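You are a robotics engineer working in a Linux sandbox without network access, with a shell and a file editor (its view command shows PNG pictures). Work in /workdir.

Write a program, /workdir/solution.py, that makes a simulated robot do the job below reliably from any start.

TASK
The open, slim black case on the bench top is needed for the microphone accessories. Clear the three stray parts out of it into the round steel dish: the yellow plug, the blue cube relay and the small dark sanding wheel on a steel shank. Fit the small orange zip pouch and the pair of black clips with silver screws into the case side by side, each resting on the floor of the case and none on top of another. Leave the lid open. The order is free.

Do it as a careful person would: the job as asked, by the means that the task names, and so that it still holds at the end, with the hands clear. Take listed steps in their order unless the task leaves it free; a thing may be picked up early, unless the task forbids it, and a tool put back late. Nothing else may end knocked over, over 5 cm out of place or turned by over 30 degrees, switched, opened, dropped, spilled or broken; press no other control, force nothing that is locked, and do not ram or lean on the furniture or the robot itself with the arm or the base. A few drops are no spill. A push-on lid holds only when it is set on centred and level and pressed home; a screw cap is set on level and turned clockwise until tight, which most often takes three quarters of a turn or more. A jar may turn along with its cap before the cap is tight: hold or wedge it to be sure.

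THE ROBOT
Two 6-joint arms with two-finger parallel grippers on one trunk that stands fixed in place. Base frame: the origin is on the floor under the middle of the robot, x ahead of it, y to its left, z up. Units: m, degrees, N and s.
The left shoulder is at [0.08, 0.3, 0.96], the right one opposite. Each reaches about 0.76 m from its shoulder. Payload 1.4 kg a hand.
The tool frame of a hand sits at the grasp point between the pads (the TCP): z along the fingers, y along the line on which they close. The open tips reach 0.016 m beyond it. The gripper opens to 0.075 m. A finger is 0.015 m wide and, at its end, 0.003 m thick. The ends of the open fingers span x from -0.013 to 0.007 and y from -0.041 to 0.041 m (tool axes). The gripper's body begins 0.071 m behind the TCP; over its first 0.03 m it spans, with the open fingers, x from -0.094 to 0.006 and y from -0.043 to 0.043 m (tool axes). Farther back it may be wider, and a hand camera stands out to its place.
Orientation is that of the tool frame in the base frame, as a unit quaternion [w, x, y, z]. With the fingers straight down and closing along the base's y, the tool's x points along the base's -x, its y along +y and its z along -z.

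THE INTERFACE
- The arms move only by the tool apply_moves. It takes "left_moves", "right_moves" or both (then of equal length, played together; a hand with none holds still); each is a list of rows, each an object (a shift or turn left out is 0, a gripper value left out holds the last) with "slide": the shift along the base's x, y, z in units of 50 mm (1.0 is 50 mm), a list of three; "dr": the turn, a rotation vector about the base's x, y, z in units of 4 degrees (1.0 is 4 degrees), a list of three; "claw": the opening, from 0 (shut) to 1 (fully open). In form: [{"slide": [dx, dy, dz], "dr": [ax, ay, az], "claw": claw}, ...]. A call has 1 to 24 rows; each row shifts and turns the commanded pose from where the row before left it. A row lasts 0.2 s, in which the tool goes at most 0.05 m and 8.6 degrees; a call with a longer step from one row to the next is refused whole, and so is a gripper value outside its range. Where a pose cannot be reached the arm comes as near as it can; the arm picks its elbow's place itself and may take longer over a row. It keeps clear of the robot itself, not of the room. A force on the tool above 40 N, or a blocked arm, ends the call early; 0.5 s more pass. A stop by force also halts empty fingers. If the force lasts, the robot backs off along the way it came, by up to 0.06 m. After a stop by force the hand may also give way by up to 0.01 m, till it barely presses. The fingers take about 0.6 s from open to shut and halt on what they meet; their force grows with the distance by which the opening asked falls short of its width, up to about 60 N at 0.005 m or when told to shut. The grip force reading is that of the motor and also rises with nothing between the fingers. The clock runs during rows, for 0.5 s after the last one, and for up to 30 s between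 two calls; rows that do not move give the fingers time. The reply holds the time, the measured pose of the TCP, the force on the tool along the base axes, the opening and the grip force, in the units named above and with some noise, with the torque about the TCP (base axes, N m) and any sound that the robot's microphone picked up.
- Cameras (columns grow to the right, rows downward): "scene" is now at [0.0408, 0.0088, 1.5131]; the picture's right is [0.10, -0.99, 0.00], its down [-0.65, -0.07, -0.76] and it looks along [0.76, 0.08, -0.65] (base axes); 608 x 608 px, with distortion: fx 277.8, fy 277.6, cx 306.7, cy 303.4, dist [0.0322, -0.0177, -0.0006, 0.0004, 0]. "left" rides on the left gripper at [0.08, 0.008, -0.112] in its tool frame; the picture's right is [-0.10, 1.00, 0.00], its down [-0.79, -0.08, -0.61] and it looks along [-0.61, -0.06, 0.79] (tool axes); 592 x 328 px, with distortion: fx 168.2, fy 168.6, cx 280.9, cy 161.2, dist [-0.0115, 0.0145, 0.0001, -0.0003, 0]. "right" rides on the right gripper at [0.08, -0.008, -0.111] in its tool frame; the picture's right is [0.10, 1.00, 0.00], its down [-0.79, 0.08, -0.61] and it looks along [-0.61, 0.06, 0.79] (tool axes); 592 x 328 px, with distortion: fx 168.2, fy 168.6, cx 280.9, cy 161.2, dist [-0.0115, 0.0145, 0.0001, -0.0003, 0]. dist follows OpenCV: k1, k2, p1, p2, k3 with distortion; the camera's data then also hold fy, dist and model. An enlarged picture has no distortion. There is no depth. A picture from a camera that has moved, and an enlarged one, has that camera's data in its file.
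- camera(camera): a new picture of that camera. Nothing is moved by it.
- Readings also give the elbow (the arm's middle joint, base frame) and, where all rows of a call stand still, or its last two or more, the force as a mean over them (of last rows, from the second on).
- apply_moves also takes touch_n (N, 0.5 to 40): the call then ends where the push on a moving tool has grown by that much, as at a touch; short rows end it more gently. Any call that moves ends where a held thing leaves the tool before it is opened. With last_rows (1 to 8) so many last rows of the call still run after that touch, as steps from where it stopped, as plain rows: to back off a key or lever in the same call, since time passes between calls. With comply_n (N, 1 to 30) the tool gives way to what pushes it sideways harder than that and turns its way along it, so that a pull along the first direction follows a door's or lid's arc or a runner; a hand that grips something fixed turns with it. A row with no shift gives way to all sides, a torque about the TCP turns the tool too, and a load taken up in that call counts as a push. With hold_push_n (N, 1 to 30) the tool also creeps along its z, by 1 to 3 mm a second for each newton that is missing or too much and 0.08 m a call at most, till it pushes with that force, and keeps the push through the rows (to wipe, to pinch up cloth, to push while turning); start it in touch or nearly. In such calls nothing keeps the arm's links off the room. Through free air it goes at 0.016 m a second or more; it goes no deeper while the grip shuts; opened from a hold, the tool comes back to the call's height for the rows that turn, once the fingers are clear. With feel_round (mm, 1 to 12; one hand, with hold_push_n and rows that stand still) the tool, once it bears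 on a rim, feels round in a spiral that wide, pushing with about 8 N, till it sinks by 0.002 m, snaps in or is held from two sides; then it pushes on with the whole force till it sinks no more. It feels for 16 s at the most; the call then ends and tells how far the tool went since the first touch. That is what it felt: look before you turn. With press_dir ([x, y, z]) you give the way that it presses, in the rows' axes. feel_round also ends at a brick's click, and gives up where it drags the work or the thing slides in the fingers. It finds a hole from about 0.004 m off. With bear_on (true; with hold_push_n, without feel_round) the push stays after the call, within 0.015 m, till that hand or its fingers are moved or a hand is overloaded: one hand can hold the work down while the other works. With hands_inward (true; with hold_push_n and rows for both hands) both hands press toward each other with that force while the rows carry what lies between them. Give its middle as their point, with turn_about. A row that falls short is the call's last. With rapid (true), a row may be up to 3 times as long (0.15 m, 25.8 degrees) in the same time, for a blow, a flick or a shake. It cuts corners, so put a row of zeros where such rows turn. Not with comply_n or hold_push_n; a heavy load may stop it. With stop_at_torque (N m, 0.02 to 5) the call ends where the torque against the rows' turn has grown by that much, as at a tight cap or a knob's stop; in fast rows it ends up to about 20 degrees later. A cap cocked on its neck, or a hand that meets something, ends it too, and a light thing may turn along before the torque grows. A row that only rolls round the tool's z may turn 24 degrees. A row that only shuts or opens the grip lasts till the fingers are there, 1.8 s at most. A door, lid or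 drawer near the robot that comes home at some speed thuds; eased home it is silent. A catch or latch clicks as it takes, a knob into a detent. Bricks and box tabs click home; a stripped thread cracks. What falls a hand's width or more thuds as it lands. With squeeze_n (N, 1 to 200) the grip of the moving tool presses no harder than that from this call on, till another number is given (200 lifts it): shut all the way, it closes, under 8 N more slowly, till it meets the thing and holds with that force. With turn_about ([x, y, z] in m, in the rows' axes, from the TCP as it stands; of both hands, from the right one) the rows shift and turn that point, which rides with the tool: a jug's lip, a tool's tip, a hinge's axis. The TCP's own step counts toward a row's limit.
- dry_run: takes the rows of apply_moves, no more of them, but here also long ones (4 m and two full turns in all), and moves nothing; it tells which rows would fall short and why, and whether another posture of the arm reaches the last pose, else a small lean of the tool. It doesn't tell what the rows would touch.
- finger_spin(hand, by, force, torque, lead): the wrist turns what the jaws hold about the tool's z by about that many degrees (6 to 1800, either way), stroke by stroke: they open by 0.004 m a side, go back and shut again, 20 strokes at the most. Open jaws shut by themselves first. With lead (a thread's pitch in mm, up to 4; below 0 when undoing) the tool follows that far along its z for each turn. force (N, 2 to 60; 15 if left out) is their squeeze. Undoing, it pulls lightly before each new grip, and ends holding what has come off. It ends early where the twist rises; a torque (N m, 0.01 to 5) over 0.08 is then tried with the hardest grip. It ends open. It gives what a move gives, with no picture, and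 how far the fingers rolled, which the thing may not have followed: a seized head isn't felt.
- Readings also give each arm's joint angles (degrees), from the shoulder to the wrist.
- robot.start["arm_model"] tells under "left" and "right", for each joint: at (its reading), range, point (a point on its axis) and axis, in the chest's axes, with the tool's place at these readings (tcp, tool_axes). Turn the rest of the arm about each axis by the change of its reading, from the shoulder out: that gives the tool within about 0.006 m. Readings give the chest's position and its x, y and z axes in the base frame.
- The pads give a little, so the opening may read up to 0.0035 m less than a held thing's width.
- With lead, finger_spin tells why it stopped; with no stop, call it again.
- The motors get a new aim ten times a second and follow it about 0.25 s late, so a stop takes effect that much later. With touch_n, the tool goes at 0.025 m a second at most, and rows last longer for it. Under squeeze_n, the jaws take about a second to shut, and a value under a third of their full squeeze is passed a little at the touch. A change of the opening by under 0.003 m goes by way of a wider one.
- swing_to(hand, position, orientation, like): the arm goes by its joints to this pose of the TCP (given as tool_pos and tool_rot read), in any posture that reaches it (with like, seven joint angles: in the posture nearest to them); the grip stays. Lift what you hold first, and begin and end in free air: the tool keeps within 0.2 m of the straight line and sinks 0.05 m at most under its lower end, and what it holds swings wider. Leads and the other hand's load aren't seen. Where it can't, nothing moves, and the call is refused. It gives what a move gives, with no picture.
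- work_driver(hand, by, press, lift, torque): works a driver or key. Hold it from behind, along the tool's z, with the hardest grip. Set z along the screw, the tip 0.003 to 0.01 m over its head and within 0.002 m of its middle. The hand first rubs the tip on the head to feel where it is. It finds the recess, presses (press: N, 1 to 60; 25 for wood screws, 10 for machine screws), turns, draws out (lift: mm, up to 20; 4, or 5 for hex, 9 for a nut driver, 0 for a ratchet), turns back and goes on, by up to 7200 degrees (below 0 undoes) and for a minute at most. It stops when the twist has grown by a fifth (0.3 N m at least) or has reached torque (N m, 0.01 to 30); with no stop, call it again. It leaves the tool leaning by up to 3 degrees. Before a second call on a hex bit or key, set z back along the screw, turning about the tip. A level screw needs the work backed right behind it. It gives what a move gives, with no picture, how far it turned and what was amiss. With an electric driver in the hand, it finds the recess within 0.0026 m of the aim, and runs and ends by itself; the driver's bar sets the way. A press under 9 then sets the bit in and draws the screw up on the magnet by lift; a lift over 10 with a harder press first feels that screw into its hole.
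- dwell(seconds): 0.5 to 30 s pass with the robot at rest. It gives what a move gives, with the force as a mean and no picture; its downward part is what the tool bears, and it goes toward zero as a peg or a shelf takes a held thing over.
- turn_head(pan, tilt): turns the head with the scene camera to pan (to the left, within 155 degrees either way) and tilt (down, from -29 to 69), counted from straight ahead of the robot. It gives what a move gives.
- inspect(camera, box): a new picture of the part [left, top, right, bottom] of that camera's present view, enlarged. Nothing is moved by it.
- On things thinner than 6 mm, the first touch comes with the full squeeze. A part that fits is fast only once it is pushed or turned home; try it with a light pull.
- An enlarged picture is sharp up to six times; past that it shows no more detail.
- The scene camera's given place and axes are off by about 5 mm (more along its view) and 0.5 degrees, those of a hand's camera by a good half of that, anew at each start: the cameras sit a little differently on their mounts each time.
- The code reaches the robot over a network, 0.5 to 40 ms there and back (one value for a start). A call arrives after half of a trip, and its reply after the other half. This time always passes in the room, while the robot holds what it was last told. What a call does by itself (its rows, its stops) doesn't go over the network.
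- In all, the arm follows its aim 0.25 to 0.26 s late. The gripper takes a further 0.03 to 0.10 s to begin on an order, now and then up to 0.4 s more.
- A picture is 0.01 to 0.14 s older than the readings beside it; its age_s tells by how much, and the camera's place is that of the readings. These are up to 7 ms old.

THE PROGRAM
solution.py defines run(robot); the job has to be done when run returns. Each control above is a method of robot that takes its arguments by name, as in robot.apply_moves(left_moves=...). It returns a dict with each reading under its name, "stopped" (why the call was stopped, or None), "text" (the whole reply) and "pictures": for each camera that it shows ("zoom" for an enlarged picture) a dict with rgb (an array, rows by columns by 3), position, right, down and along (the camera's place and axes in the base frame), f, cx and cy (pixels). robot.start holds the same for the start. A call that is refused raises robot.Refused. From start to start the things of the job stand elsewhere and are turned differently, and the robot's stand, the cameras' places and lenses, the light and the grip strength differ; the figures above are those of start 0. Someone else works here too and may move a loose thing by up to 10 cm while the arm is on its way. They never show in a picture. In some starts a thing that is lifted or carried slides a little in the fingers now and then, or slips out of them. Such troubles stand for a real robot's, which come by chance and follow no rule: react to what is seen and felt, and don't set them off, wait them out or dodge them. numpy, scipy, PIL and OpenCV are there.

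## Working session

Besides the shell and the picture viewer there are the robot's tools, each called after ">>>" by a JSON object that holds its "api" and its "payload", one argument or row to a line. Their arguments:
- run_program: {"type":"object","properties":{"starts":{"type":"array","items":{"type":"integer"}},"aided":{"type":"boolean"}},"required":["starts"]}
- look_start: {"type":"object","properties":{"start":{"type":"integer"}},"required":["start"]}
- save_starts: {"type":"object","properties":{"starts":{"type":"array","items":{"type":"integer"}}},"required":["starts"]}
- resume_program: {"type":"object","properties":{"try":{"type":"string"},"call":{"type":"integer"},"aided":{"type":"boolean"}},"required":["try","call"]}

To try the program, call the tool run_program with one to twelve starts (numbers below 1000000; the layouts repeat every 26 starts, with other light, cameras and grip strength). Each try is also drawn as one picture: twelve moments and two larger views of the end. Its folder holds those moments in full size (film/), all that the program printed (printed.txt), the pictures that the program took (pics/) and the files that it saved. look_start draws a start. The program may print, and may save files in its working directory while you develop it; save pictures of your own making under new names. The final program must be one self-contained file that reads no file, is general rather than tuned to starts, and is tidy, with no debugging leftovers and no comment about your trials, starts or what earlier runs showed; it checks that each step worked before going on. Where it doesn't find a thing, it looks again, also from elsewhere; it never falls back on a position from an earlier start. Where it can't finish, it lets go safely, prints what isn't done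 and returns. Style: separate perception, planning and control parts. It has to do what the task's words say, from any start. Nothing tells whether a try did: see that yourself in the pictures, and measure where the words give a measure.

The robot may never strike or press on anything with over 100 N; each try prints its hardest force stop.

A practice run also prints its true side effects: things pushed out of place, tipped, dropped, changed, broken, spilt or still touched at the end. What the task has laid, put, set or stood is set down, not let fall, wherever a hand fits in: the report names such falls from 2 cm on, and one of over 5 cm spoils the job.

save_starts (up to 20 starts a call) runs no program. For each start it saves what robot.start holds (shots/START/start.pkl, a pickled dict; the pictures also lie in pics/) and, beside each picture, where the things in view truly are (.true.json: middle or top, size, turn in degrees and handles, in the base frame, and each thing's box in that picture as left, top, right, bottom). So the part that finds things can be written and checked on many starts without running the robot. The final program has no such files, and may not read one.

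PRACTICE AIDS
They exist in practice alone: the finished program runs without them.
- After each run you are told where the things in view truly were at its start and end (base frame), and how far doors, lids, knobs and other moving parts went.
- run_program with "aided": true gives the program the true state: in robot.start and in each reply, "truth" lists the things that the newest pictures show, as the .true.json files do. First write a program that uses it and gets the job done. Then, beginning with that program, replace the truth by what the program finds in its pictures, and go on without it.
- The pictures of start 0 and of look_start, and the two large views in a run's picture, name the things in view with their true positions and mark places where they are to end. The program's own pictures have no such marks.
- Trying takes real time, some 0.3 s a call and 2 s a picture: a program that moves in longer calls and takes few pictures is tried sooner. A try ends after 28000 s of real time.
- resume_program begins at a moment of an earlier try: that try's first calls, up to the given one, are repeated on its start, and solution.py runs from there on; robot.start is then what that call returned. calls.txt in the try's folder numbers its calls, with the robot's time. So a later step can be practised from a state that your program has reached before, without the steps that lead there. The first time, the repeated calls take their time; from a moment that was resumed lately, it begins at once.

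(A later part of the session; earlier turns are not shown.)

```bash
cd /workdir && ls -la . dev src v runs | head -150
```

```text
.:
total 56
drwxr-xr-x  9 agent agent 4096 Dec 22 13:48 .
drwxr-xr-x 22 root  root  4096 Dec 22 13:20 ..
drwxr-xr-x  2 agent agent 4096 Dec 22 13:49 dev
-rw-r--r--  1 agent agent  636 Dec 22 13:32 mont.py
-rwxr-xr-x  1 agent agent  740 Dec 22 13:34 mt.py
drwxr-xr-x  2 agent agent 4096 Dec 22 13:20 pics
drwxr-xr-x 17 agent agent 4096 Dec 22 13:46 runs
drwxr-xr-x 42 agent agent 4096 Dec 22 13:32 shots
-rw-r--r--  1 agent agent 3497 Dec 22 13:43 solution.py
drwxr-xr-x  2 agent agent 4096 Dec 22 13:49 src
drwxr-xr-x  3 agent agent 4096 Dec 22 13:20 start0
-rw-r--r--  1 agent agent  729 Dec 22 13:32 tab.py
drwxr-xr-x  2 agent agent 4096 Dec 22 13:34 v

dev:
total 76
drwxr-xr-x 2 agent agent  4096 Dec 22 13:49 .
drwxr-xr-x 9 agent agent  4096 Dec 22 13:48 ..
-rw-r--r-- 1 agent agent 15241 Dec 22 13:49 _all.py
-rw-r--r-- 1 agent agent  1898 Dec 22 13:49 common.py
-rw-r--r-- 1 agent agent  3083 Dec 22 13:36 ex2.py
-rw-r--r-- 1 agent agent  1866 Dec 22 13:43 ex3.py
-rw-r--r-- 1 agent agent  3665 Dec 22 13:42 feas.py
-rw-r--r-- 1 agent agent  2028 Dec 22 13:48 fitcam.py
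-rw-r--r-- 1 agent agent  2785 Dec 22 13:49 fitshape.py
-rw-r--r-- 1 agent agent  1210 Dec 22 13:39 grip.py
-rw-r--r-- 1 agent agent  1266 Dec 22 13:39 grip2.py
-rw-r--r-- 1 agent agent  1631 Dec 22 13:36 kin0.py
-rw-r--r-- 1 agent agent  1589 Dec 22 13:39 reg0.py
-rw-r--r-- 1 agent agent  3901 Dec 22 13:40 reg1.py
-rw-r--r-- 1 agent agent   433 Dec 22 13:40 shape0.py
-rw-r--r-- 1 agent agent  2066 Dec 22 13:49 truecam.pkl

runs:
total 68
drwxr-xr-x 17 agent agent 4096 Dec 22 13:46 .
drwxr-xr-x  9 agent agent 4096 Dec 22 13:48 ..
drwxr-xr-x  4 agent agent 4096 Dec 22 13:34 003_start0
drwxr-xr-x  4 agent agent 4096 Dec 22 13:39 004_start0
drwxr-xr-x  4 agent agent 4096 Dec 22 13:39 004_start26
drwxr-xr-x  4 agent agent 4096 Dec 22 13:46 005_start10
drwxr-xr-x  4 agent agent 4096 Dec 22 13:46 005_start11
drwxr-xr-x  4 agent agent 4096 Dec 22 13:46 005_start12
drwxr-xr-x  4 agent agent 4096 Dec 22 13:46 005_start13
drwxr-xr-x  4 agent agent 4096 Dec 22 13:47 005_start15
drwxr-xr-x  4 agent agent 4096 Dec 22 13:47 005_start20
drwxr-xr-x  4 agent agent 4096 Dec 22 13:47 005_start21
drwxr-xr-x  4 agent agent 4096 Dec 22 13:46 005_start22
drwxr-xr-x  4 agent agent 4096 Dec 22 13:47 005_start24
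drwxr-xr-x  4 agent agent 4096 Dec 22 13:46 005_start25
drwxr-xr-x  4 agent agent 4096 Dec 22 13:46 005_start3
drwxr-xr-x  4 agent agent 4096 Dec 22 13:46 005_start5

src:
total 28
drwxr-xr-x 2 agent agent 4096 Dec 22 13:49 .
drwxr-xr-x 9 agent agent 4096 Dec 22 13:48 ..
-rw-r--r-- 1 agent agent 3528 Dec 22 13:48 10_base.py
-rw-r--r-- 1 agent agent 6127 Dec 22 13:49 20_shapes.py
-rw-r--r-- 1 agent agent 5586 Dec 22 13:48 30_view.py

v:
total 12020
drwxr-xr-x 2 agent agent    4096 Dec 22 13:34 .
drwxr-xr-x 9 agent agent    4096 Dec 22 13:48 ..
-rw-r--r-- 1 agent agent 3928583 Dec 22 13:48 a.png
-rw-r--r-- 1 agent agent 2086630 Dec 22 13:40 b.png
-rw-r--r-- 1 agent agent 2104296 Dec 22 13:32 m0.png
-rw-r--r-- 1 agent agent 2088734 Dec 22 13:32 m1.png
-rw-r--r-- 1 agent agent 2084766 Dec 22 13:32 m2.png
```

```bash
cd /workdir && cat src/10_base.py src/20_shapes.py src/30_view.py
```

```text
"""Clears three stray parts from a case into a dish and fits a pouch and two clips into it.

The parts of this file: geometry, the shapes of the things, perception, planning, control
and the job. All poses are 4 x 4 matrices in the bench frame, which is the base frame
raised to the bench top. Lengths are in metres.
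"""
import itertools
from dataclasses import dataclass, field, replace
from functools import cached_property

import cv2
import numpy as np
from scipy.optimize import least_squares
from scipy.spatial import ConvexHull
from scipy.spatial.transform import Rotation

# ======================================================================================
# Geometry
# ======================================================================================

BENCH_ORIGIN = np.array([0.0, 0.0, 0.84])  # nominal; the calibration measures the rest
UP = np.array([0.0, 0.0, 1.0])
FINGERS_DOWN = np.diag([-1.0, 1.0, -1.0])


def turn(axis, degrees):
    """Rotation matrices about the axis "x", "y" or "z"."""
    angle = np.radians(degrees)
    k = "xyz".index(axis)
    i, j = (k + 1) % 3, (k + 2) % 3
    out = np.zeros(np.shape(angle) + (3, 3))
    out[..., k, k] = 1.0
    out[..., i, i] = out[..., j, j] = np.cos(angle)
    out[..., j, i], out[..., i, j] = np.sin(angle), -np.sin(angle)
    return out


def make_pose(position=(0.0, 0.0, 0.0), rotation=np.eye(3)):
    batch = np.broadcast_shapes(np.shape(position)[:-1], np.shape(rotation)[:-2])
    out = np.zeros(batch + (4, 4))
    out[..., :3, :3], out[..., :3, 3], out[..., 3, 3] = rotation, position, 1.0
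    return out


def inverse(pose):
    back = np.swapaxes(pose[..., :3, :3], -1, -2)
    return make_pose(-(back @ pose[..., :3, 3:])[..., 0], back)


def carry(pose, points):
    """Points (M, 3) given in each of the poses, in the outer frame."""
    return points @ np.swapaxes(pose[..., :3, :3], -1, -2) + pose[..., None, :3, 3]


def local(pose, points):
    """Points of the outer frame, in the frame of one pose."""
    return (points - pose[:3, 3]) @ pose[:3, :3]


def shifted(pose, shift):
    return make_pose(pose[..., :3, 3] + shift, pose[..., :3, :3])


def nudged(pose, step):
    """The pose shifted by step[:3] and turned about its own origin by step[3:]."""
    step = np.asarray(step, float)
    spin = Rotation.from_rotvec(step[..., 3:]).as_matrix()
    return make_pose(pose[..., :3, 3] + step[..., :3], spin @ pose[..., :3, :3])


def step_between(start, end):
    spin = Rotation.from_matrix(end[:3, :3] @ start[:3, :3].T).as_rotvec()
    return np.concatenate([end[:3, 3] - start[:3, 3], spin])


def line_between(start, end, spacing=0.01):
    """Poses along the straight way from one pose to another, both included."""
    step = step_between(start, end)
    count = int(max(length(step[:3]), 0.15 * length(step[3:])) / spacing) + 2
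    return nudged(start, np.linspace(0.0, 1.0, count)[:, None] * step)


def heading(pose):
    return np.degrees(np.arctan2(pose[..., 1, 0], pose[..., 0, 0]))


def length(vectors):
    return np.sqrt(np.einsum("...i,...i->...", vectors, vectors))


def combinations(*axes):
    return np.array(list(itertools.product(*axes)), float)


def box_distance(points, centre, half):
    """Signed distance of points from a box that lies along the axes."""
    x, y, z = (np.abs(points[..., k] - centre[k]) - half[k] for k in range(3))
    outside = np.sqrt(np.maximum(x, 0) ** 2 + np.maximum(y, 0) ** 2 + np.maximum(z, 0) ** 2)
    return outside + np.minimum(np.maximum(np.maximum(x, y), z), 0)


# ======================================================================================
# The shapes of the things
# ======================================================================================

class Solid:
    """A convex piece of one material."""

    def __init__(self, material, corners):
        hull = ConvexHull(corners)
        self.material = material
        self.corners = np.asarray(corners, float)[hull.vertices]
        self.faces = np.unique(hull.equations.round(6), axis=0)

    def hit(self, eye, rays):
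        """How far along each ray the solid begins; infinite where the ray misses it."""
        slope = rays @ self.faces[:, :3].T + 1e-12
        reach = -(self.faces[:, :3] @ eye + self.faces[:, 3]) / slope
        enter = np.where(slope < 0, reach, 0.0).max(axis=1)
        leave = np.where(slope > 0, reach, np.inf).min(axis=1)
        return np.where(enter < leave, enter, np.inf)


def block(size, centre=(0, 0, 0), corner=0.0, top=None, bottom=None):
    """Corners of a box with rounded upright edges and rounded top and bottom edges."""
    half, points = np.array(size) / 2, []
    for side, radius in ((1, top), (-1, bottom)):
        radius = corner if radius is None else radius
        for sx, sy, around, over in combinations((-1, 1), (-1, 1), np.radians([0, 30, 60, 90]),
                                                 np.radians([0, 45, 90])):
            out = corner - radius * (1 - np.cos(over))
            points.append([sx * (half[0] - corner + out * np.cos(around)),
                           sy * (half[1] - corner + out * np.sin(around)),
                           side * (half[2] - radius * (1 - np.sin(over)))])
    return np.unique(np.round(points, 6), axis=0) + centre


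def rod(axis, ends, radii, centre=(0, 0, 0), sides=16):
    """Corners of a round or many-sided rod along the axis 0, 1 or 2."""
    around = (np.arange(sides) + 0.5) * 2 * np.pi / sides
    rings = [np.stack([np.full(sides, end), r * np.cos(around), r * np.sin(around)], axis=1)
             for end, r in zip(ends, np.broadcast_to(radii, 2))]
    return np.roll(np.vstack(rings), axis, axis=1) + centre


@dataclass(frozen=True)
class Hold:
    """A way to take a thing: at this point, across this axis, where it is this wide."""
    point: tuple
    across: tuple
    width: float
    cost: float = 0.0


@dataclass(eq=False)
class Kind:
    name: str
    solids: list                                 # what the cameras are to find
    goal: str = ""                               # the support on which it has to end
    holds: list = field(default_factory=list)
    extras: list = field(default_factory=list)   # small pieces that only take up room
    upsets: list = field(default_factory=list)   # how it may lie other than upright
    symmetry: int = 360                          # it looks alike after this turn

    @cached_property
    def corners(self):
        return np.vstack([solid.corners for solid in self.solids] + self.extras)

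    @cached_property
    def boxes(self):
        """Centre and half size of a box around each piece."""
        pieces = [solid.corners for solid in self.solids] + self.extras
        return [((p.max(0) + p.min(0)) / 2, (p.max(0) - p.min(0)) / 2) for p in pieces]

    @cached_property
    def skin(self):
        """A few points on the surface, to tell what the thing would run into."""
        points = []
        for centre, half in self.boxes:
            along = np.linspace(-1, 1, int(half[0] / 0.012) + 2)
            points.append(centre + (half - 0.001) * combinations(along, (-1, 1), (-1, 1)))
        return np.vstack(points)

    def depth(self, rotation):
        """How far the lowest point lies under the origin at these rotations."""
        return -(rotation[..., 2, :] @ self.corners.T).min(axis=-1)


X, Y, Z = (1, 0, 0), (0, 1, 0), (0, 0, 1)
PLUG = Kind(
    "yellow plug", [Solid("yellow", block((0.036, 0.026, 0.014), corner=0.002))], "dish",
    [Hold((0, 0, 0), Y, 0.026), Hold((0.004, 0, 0), X, 0.044, 0.5), Hold((0, 0, 0), Z, 0.014)],
    extras=[block((0.008, 0.018, 0.006), (0.022, 0, 0))], upsets=[turn("x", 90), turn("y", -90)])
RELAY = Kind(
    "blue relay", [Solid("blue", block((0.028, 0.028, 0.026), corner=0.002))], "dish",
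    [Hold((0, 0, 0), X, 0.028), Hold((0, 0, 0), Y, 0.028)],
    extras=[block((0.02, 0.018, 0.009), (0, 0, 0.0175))], symmetry=90)
WHEEL = Kind(
    "sanding wheel", [Solid("grit", rod(0, (-0.0075, 0.0375), 0.0115, sides=8)),
                      Solid("steel", rod(0, (-0.0375, -0.0075), 0.003, sides=8))], "dish",
    [Hold((0.008, 0, 0), Y, 0.022), Hold((0.015, 0, 0), Y, 0.022)])
POUCH = Kind(
    "orange pouch", [Solid("orange", block((0.1, 0.04, 0.022), corner=0.009))], "case",
    [Hold((0, 0, 0), Y, 0.04), Hold((0, 0, 0), Z, 0.022)], upsets=[turn("x", 90)], symmetry=180)
CLIP = Kind(
    "black clip", [Solid("black", block((0.06, 0.026, 0.012), (0, 0, -0.007), 0.004)),
                   Solid("black", block((0.022, 0.023, 0.016), (-0.017, 0, 0.005), 0.004)),
                   Solid("steel", rod(2, (-0.001, 0.012), 0.009, (0.016, 0, 0)))], "case",
    [Hold((0, 0, -0.006), Y, 0.026)], upsets=[turn("x", 90), turn("x", -90), turn("x", 180)])

CASE_SIZE = np.array([0.27, 0.125, 0.03])
CASE_WALL = 0.009
CASE_FLOOR = 0.014
LID = make_pose((0, CASE_SIZE[1] / 2, CASE_SIZE[2]), turn("x", -100)) @ make_pose(
    (0, -CASE_SIZE[1] / 2, 0.017))
CASE = Kind("black case", [
    Solid("black", block(CASE_SIZE, (0, 0, CASE_SIZE[2] / 2), 0.024, 0.002, 0.008)),
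    Solid("black", carry(LID, block(CASE_SIZE, corner=0.024, top=0.008, bottom=0.002)))])

DISH_RIM, DISH_FOOT, DISH_HEIGHT, DISH_FLOOR = 0.074, 0.062, 0.042, 0.004
DISH = Kind("steel dish", [
    Solid("sheet", rod(2, (DISH_HEIGHT - 0.001, DISH_HEIGHT), DISH_RIM, sides=40))], symmetry=1)

WANTED = {PLUG: 1, RELAY: 1, WHEEL: 1, POUCH: 1, CLIP: 2}
LEVEL = {"bench": 0.0, "case": CASE_FLOOR, "dish": DISH_FLOOR}


@dataclass(eq=False)
class Thing:
    kind: Kind
    pose: np.ndarray
    support: str = "bench"
    score: float = 0.0

    @property
    def position(self):
        return self.pose[:3, 3]


# ======================================================================================
# Perception: pictures
# ======================================================================================

def disk(radius):
    return cv2.getStructuringElement(cv2.MORPH_ELLIPSE, (2 * radius + 1, 2 * radius + 1))


def grown(mask, radius):
    """The mask widened by so many pixels, or narrowed if the radius is below zero."""
    change = cv2.dilate if radius >= 0 else cv2.erode
    return change(mask.astype(np.uint8), disk(abs(radius))) > 0


def blurred(image, sigma):
    return cv2.GaussianBlur(image.astype(np.float32), (0, 0), sigma)


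def masked_blur(image, mask, sigma):
    return blurred(image * mask, sigma) / (blurred(mask, sigma) + 1e-4)


def ramp(value, no, yes):
    """0 at `no`, 1 at `yes`, even in between."""
    return np.clip((value - no) / (yes - no), 0.0, 1.0)


class View:
    """A picture with its camera's lens and pose."""

    def __init__(self, picture):
        axes = np.array([picture["right"], picture["down"], picture["along"]]).T
        self.rgb = np.asarray(picture["rgb"])
        self.pose = make_pose(np.array(picture["position"]) - BENCH_ORIGIN,
                              Rotation.from_matrix(axes).as_matrix())
        self.focal = np.array([picture["f"], picture.get("fy", picture["f"])])
        self.centre = np.array([picture["cx"], picture["cy"]])
        self.distortion = np.array(picture.get("dist", np.zeros(5)), float)

    def join(self, other):
        """Widens this enlarged picture to the right by an overlapping one."""
        scale = self.focal[0] / other.focal[0]
        corner = self.centre - scale * other.centre
        height, width = self.size
        size = (int(corner[0] + scale * other.size[1]) - 1, height)
        whole = cv2.warpAffine(other.rgb, np.column_stack([scale * np.eye(2), corner]), size,
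                               flags=cv2.INTER_CUBIC, borderMode=cv2.BORDER_REPLICATE)
        seam = min(int((corner[0] + width) / 2), width)
        whole[:, :seam] = self.rgb[:, :seam]
        self.rgb = whole

    @property
    def size(self):
        return self.rgb.shape[:2]

    @property
    def eye(self):
        return self.pose[:3, 3]

    def project(self, points, pose=None):
        seen = local(self.pose if pose is None else pose, points)
        depth = np.maximum(seen[..., 2], 1e-3)
        x, y = np.clip(seen[..., 0] / depth, -20, 20), np.clip(seen[..., 1] / depth, -20, 20)
        k1, k2, p1, p2 = self.distortion[:4]
        r = np.minimum(x * x + y * y, 5.0)
        gain = 1 + r * (k1 + r * k2)
        bent = np.stack([x * gain + 2 * p1 * x * y + p2 * (r + 2 * x * x),
                         y * gain + 2 * p2 * x * y + p1 * (r + 2 * y * y)], axis=-1)
        return bent * self.focal + self.centre

    def lens_rays(self, pixels):
        """The rays of these pixels in the camera's frame, with a depth of one."""
        matrix = np.array([[self.focal[0], 0, self.centre[0]],
                           [0, self.focal[1], self.centre[1]], [0, 0, 1]])
        flat = cv2.undistortPoints(np.array(pixels, float).reshape(-1, 1, 2), matrix,
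                                   self.distortion).reshape(np.shape(pixels))
        return np.concatenate([flat, np.ones_like(flat[..., :1])], axis=-1)

    @cached_property
    def all_rays(self):
        height, width = self.size
        return self.lens_rays(np.dstack(np.meshgrid(np.arange(width), np.arange(height))))

    def on_level(self, lens_rays, level=0.0, pose=None):
        """Where these rays meet the level plane at that height."""
        pose = self.pose if pose is None else pose
        rays = lens_rays @ pose[:3, :3].T
        return pose[:3, 3] + rays * (level - pose[2, 3]) / np.minimum(rays[..., 2:], -1e-3)

    def cover(self, *corner_sets):
        """The pixels that these convex pieces cover."""
        mask = np.zeros(self.size, np.uint8)
        for corners in corner_sets:
            ahead = corners[local(self.pose, corners)[:, 2] > 0.01]
            if len(ahead) > 2:
                outline = cv2.convexHull(self.project(ahead).round().astype(np.int32))
                cv2.fillConvexPoly(mask, outline, 1)
        return mask > 0

    def cover_of(self, *things):
        return self.cover(*[carry(t.pose, t.kind.corners) for t in things if t.kind is not CASE],
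                          *[carry(t.pose, solid.corners) for t in things if t.kind is CASE
                            for solid in CASE.solids])

    def sample(self, image, points):
        """The image's values where these points (rows, columns, 3) show; 0 outside it."""
        pixels = self.project(points).astype(np.float32)
        return cv2.remap(image.astype(np.float32), pixels, None, cv2.INTER_LINEAR)

    @cached_property
    def colour(self):
        """Logarithms of red over green, of green over blue and of the brightness."""
        red, green, blue = np.moveaxis(np.log(blurred(self.rgb, 0.8) + 10.0), -1, 0)
        return red - green, green - blue, (red + green) / 2

    @cached_property
    def edges(self):
        """Edges as vectors of twice their angle, of a length that saturates at one."""
        image = np.sqrt(blurred(self.rgb, 0.8) + 4.0)
        dx = cv2.Sobel(image, cv2.CV_32F, 1, 0, scale=0.125)
        dy = cv2.Sobel(image, cv2.CV_32F, 0, 1, scale=0.125)
        a, b = (dx * dx - dy * dy).mean(axis=2), (2 * dx * dy).mean(axis=2)
        power = np.hypot(a, b) + 1e-9
        strength = np.sqrt(power)
        return np.dstack([a, b]) * (strength / (strength + 0.2) / power)[..., None]
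```

```bash
cd /workdir && cat dev/common.py dev/fitcam.py dev/feas.py
```

```text
import glob,pickle,sys,time,os
_src=''.join(open(f).read() for f in sorted(glob.glob('/workdir/src/*.py')))
open('/workdir/dev/_all.py','w').write(_src)
exec(compile(_src,'/workdir/dev/_all.py','exec'))
np.set_printoptions(suppress=True,linewidth=220,precision=2)
NAMES={'flap wheel':WHEEL,'steel parts dish':DISH,'relay':RELAY,'power connector':PLUG,'zip pouch':POUCH,'microphone case':CASE,'microphone clip':CLIP}
def truth_things(tr):
    o=[]
    for t in tr:
        k=NAMES.get(t['name'])
        if k is None or 'centre' not in t or t['centre'][2]<0.8 or (k is POUCH and t['size'][0]>0.15): continue
        p=np.array(t['centre'])-BENCH_ORIGIN
        if k in(CASE,DISH): p[2]=0
        o.append(Thing(k,make_pose(p,turn('z',t['yaw']))))
    return o
def load5(s):
    L=pickle.load(open(f'/workdir/runs/005_start{s}/log.pkl','rb'))
    Zs=[r for n,k,r in L if n=='inspect' and k['camera']=='scene']
    v=View(Zs[0]['pictures']['zoom']);v.join(View(Zs[1]['pictures']['zoom']))
    tr=L[0][2]['truth']
    return L,v,truth_things(tr)
S5=[3,5,10,11,12,13,15,20,21,22,24,25]
def show(v,things,scale=1,g=.55,box=None):
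    x0,y0,x1,y1=box or (0,0,v.size[1],v.size[0])
    M=np.array([[scale,0,-x0*scale],[0,scale,-y0*scale]],float)
    im=cv2.warpAffine((255*(v.rgb[...,::-1]/255.)**g).astype(np.uint8),M,(int((x1-x0)*scale),int((y1-y0)*scale)),flags=cv2.INTER_CUBIC)
    for t in things:
        for c in [s.corners for s in t.kind.solids]+t.kind.extras:
            h=cv2.convexHull(((v.project(carry(t.pose,c))-[x0,y0])*scale*16).astype(np.int32));cv2.polylines(im,[h],True,(0,255,0),1,cv2.LINE_AA,4)
    return im
def grid(ims,cols):
    h=max(i.shape[0] for i in ims);w=max(i.shape[1] for i in ims)
    ims=[np.pad(i,((0,h-i.shape[0]),(0,w-i.shape[1]),(0,0))) for i in ims];ims+=[ims[0]*0]*(-len(ims)%cols)
    return np.vstack([np.hstack(ims[i:i+cols]) for i in range(0,len(ims),cols)])
from common import *
from scipy.optimize import minimize
def contour(v,t,sp=3):
    P=[];N=[];eye=local(t.pose,v.eye)
    for s in t.kind.solids:
        uv=v.project(carry(t.pose,s.corners));h=cv2.convexHull(uv.astype('f'),returnPoints=False)[:,0];h=np.r_[h,h[0]]
        d=np.diff(uv[h],axis=0);l=length(d)+1e-9;c=np.r_[0,np.cumsum(l)];a=np.arange(sp/2,c[-1],sp);i=np.searchsorted(c,a)-1
        p=s.corners[h[i]]+(s.corners[h[i+1]]-s.corners[h[i]])*((a-c[i])/l[i])[:,None];ok=np.ones(len(p),bool)
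        for o in t.kind.solids:
            if o is not s: ok&=o.hit(eye,p-eye)>0.9995
        an=2*np.arctan2(d[i,0],-d[i,1]);P.append(p[ok]);N.append(np.c_[np.cos(an),np.sin(an)][ok])
    return carry(t.pose,np.vstack(P)),np.vstack(N)
def escore(v,E,P,N,pose=None,W=1):
    return ((cv2.remap(E,v.project(P,pose).astype('f')[None],None,cv2.INTER_CUBIC)[0]*N).sum(1)*W).mean()
def fitcam(v,T,first=True):
    C=[contour(v,t,8 if t.kind in(CASE,DISH) else 3) for t in T];P=np.vstack([c[0] for c in C]);N=np.vstack([c[1] for c in C])
    if first:
        E=blurred(v.edges,2);g=combinations(np.arange(-.04,.04,.002),np.arange(-.04,.04,.002),np.arange(-.02,.021,.01))
        v.pose=shifted(v.pose,g[np.argmax([escore(v,E,P,N,shifted(v.pose,x)) for x in g])])
    piv=make_pose((.58,.1,.01));f=lambda x:nudged(piv,x*[.001,.001,.001,.005,.005,.005])@inverse(piv)@v.pose
    for sg in (2,.7):
        E=blurred(v.edges,sg);o=minimize(lambda x:-escore(v,E,P,N,f(x))+1e-4*(x[3:]@x[3:]),np.zeros(6),method='Powell',options=dict(xtol=.02,ftol=1e-5));v.pose=f(o.x)
    return -o.fun
if __name__=='__main__':
    out={}
    for s in S5:
        L,v,T=load5(s);p0=v.pose.copy();sc=fitcam(v,T);d=step_between(p0,v.pose);print(s,round(sc,3),d[:3]*1e3,np.degrees(d[3:]));out[s]=v.pose
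    pickle.dump(out,open('dev/truecam.pkl','wb'))
    ims=[]
    for s in (22,13,15):
        L,v,T=load5(s);v.pose=out[s];ims.append(show(v,T,2,box=(90,190,990,520)) if s!=13 else show(v,T,2,box=(90,30,990,430)))
    cv2.imwrite('v/a.png',np.vstack(ims))
import numpy as np,json,pickle,sys,itertools
from scipy.spatial.transform import Rotation as Rot
def rot(ax,deg): return Rot.from_euler(ax,np.asarray(deg,float)[...,None],degrees=True).as_matrix()
DOWN=np.diag([-1.,1,-1])
def ik(p,R,y0):
    W=p-R@np.array([0.044,0,0.1664])-[0.06,y0,0.96]
    a1=np.arctan2(W[:,1],W[:,0]);L=rot('z',-np.degrees(a1))@R
    z=L[:,:,2];e3=np.arctan2(z[:,2],z[:,0]); e3=np.where(e3>np.pi/2,e3-2*np.pi,e3)
    a5=np.arcsin(np.clip(-z[:,1],-1,1));a6=np.arctan2(L[:,1,0],L[:,1,1])
    r=np.hypot(W[:,0],W[:,1])-0.02-0.074*np.cos(e3);h=W[:,2]-0.074*np.sin(e3);D=np.hypot(r,h)
    b=np.arccos(np.clip((D*D-.264**2-.2523**2)/(2*.264*.2523),-1,1));e1=np.arctan2(h,r)+np.arctan2(.2523*np.sin(b),.264+.2523*np.cos(b))
    j4=np.degrees(e1-b-e3)-13.8
    return (D<0.509)&(abs(j4)<84)&(abs(np.degrees(a5))<82)&(abs(np.degrees(a6))<112)
def handpts(w):
    P=[]
    for z,x0,t in ((.016,-.008,.003),(.008,-.013,.004),(0,-.019,.0055),(-.01,-.028,.008),(-.02,-.038,.011),(-.04,-.058,.018),(-.06,-.094,.025),(-.075,-.094,.025)):
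        for x in np.linspace(x0,.007,max(2,int((.007-x0)/.02)+1)):
            for s in(-1,1): P.append([x,s*(w/2+t),z])
    P+=[[x,y,z] for x in(-.094,-.069,-.044,-.019,.006) for y in(-.043,0,.043) for z in(-.071,-.101)]
    P+=[[-.044+.03*np.cos(a),.03*np.sin(a),z] for a in np.arange(8)*np.pi/4 for z in(-.12,-.14,-.16,-.19)]
    P+=[[x,.008,-.12] for x in(0,.02,.04,.06)]+[[x,y,z] for x,z in((.072,-.118),(.085,-.104),(.105,-.125),(.091,-.139)) for y in(-.005,.021)]
    return np.array(P)
def box(P,c,h):
    q=abs(P-c)-h;return np.linalg.norm(np.maximum(q,0),axis=-1)+np.minimum(q.max(-1),0)
def clear(p,R,w,case):
    H=handpts(w);P=p[:,None]+H@R.transpose(0,2,1);m=np.clip(0.001+(-H[:,2])*0.1,0.001,0.008)
    L=(P-[case[0],case[1],.84])@rot('z',case[2])
    d=np.maximum(box(L,[0,0,.015],[.135,.0625,.015]),-box(L,[0,0,.114],[.125,.0525,.1]))
    d=np.minimum(d,box((L-[0,.0625,.03])@rot('x',-10),[0,.016,.0625],[.135,.016,.0625]))
    d=np.minimum(d,np.maximum(L[...,2],.45-P[...,0]))
    return (d-m).min(1)
def opts(c,yaw,zsup,w,case,betas,dyaw,shifts=(0,)):
    g=np.array(list(itertools.product([a+b for a in yaw for b in dyaw],betas,range(-70,71,5),shifts)),float)
    R=rot('z',g[:,0])@rot('x',g[:,1])@rot('y',g[:,2])@DOWN
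    p=np.array(c)+g[:,3:4]*rot('z',yaw[0])[:,0]-R@[-.001,0,.008]
    low=(p[:,None]+handpts(w)[:8]@R.transpose(0,2,1))[...,2].min(1);up=np.maximum(zsup+.002-low,0);p[:,2]+=up
    cl=clear(p,R,w,case);s=''
    for nm,y0 in(('L',.3),('R',-.3)):
        ok=ik(p,R,y0)&(cl>0)&(up<.008)
        s+=f'{nm}{ok.sum():<4d}'+(f'b{abs(g[ok,1]).min():<3.0f}' if ok.any() else '    ')
    return s
if __name__=='__main__':
  for s in (0,1,7,14,13,24,5,10,15,20):
    t=[t for t in json.load(open(f'shots/{s}/pics/000_scene.true.json'))['things'] if t['name']=='microphone case' and 'centre' in t][0]
    case=(*t['centre'][:2],t['yaw']);y=t['yaw'];at=lambda x,yy,z: np.array([*case[:2],.84])+rot('z',y)@[x,yy,z]
    B=range(-40,41,5)
    print(s,case,'\n  plug',opts(at(-.045,-.025,.021),[y,y+90,y+180,y+270],.854,.044,case,B,[0]),'relay',opts(at(.01,-.025,.027),[y,y+90,y+180,y+270],.854,.04,case,B,[0]),
     'wheel',opts(at(.092,-.025,.025),[y,y+180],.854,.034,case,B,[0],(-.015,0)),'wheel+-20',opts(at(.085,-.025,.025),[y,y+180],.854,.04,case,B,[-20,20]),'shank',opts(at(.052,-.025,.025),[y,y+180],.854,.02,case,B,[0]))
    print('  pouch',[opts(at(x,0,.025),[y,y+180],.854,.05,case,B,[0]) for x in(-.06,.06)],'p20',[opts(at(x,0,.025),[y,y+180],.854,.05,case,B,[-20,20]) for x in(-.06,.06)],'clip',[opts(at(x,0,.024),[y,y+90,y+180,y+270],.854,.036,case,B,[0]) for x in(-.08,-.03,.03,.08)])
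```

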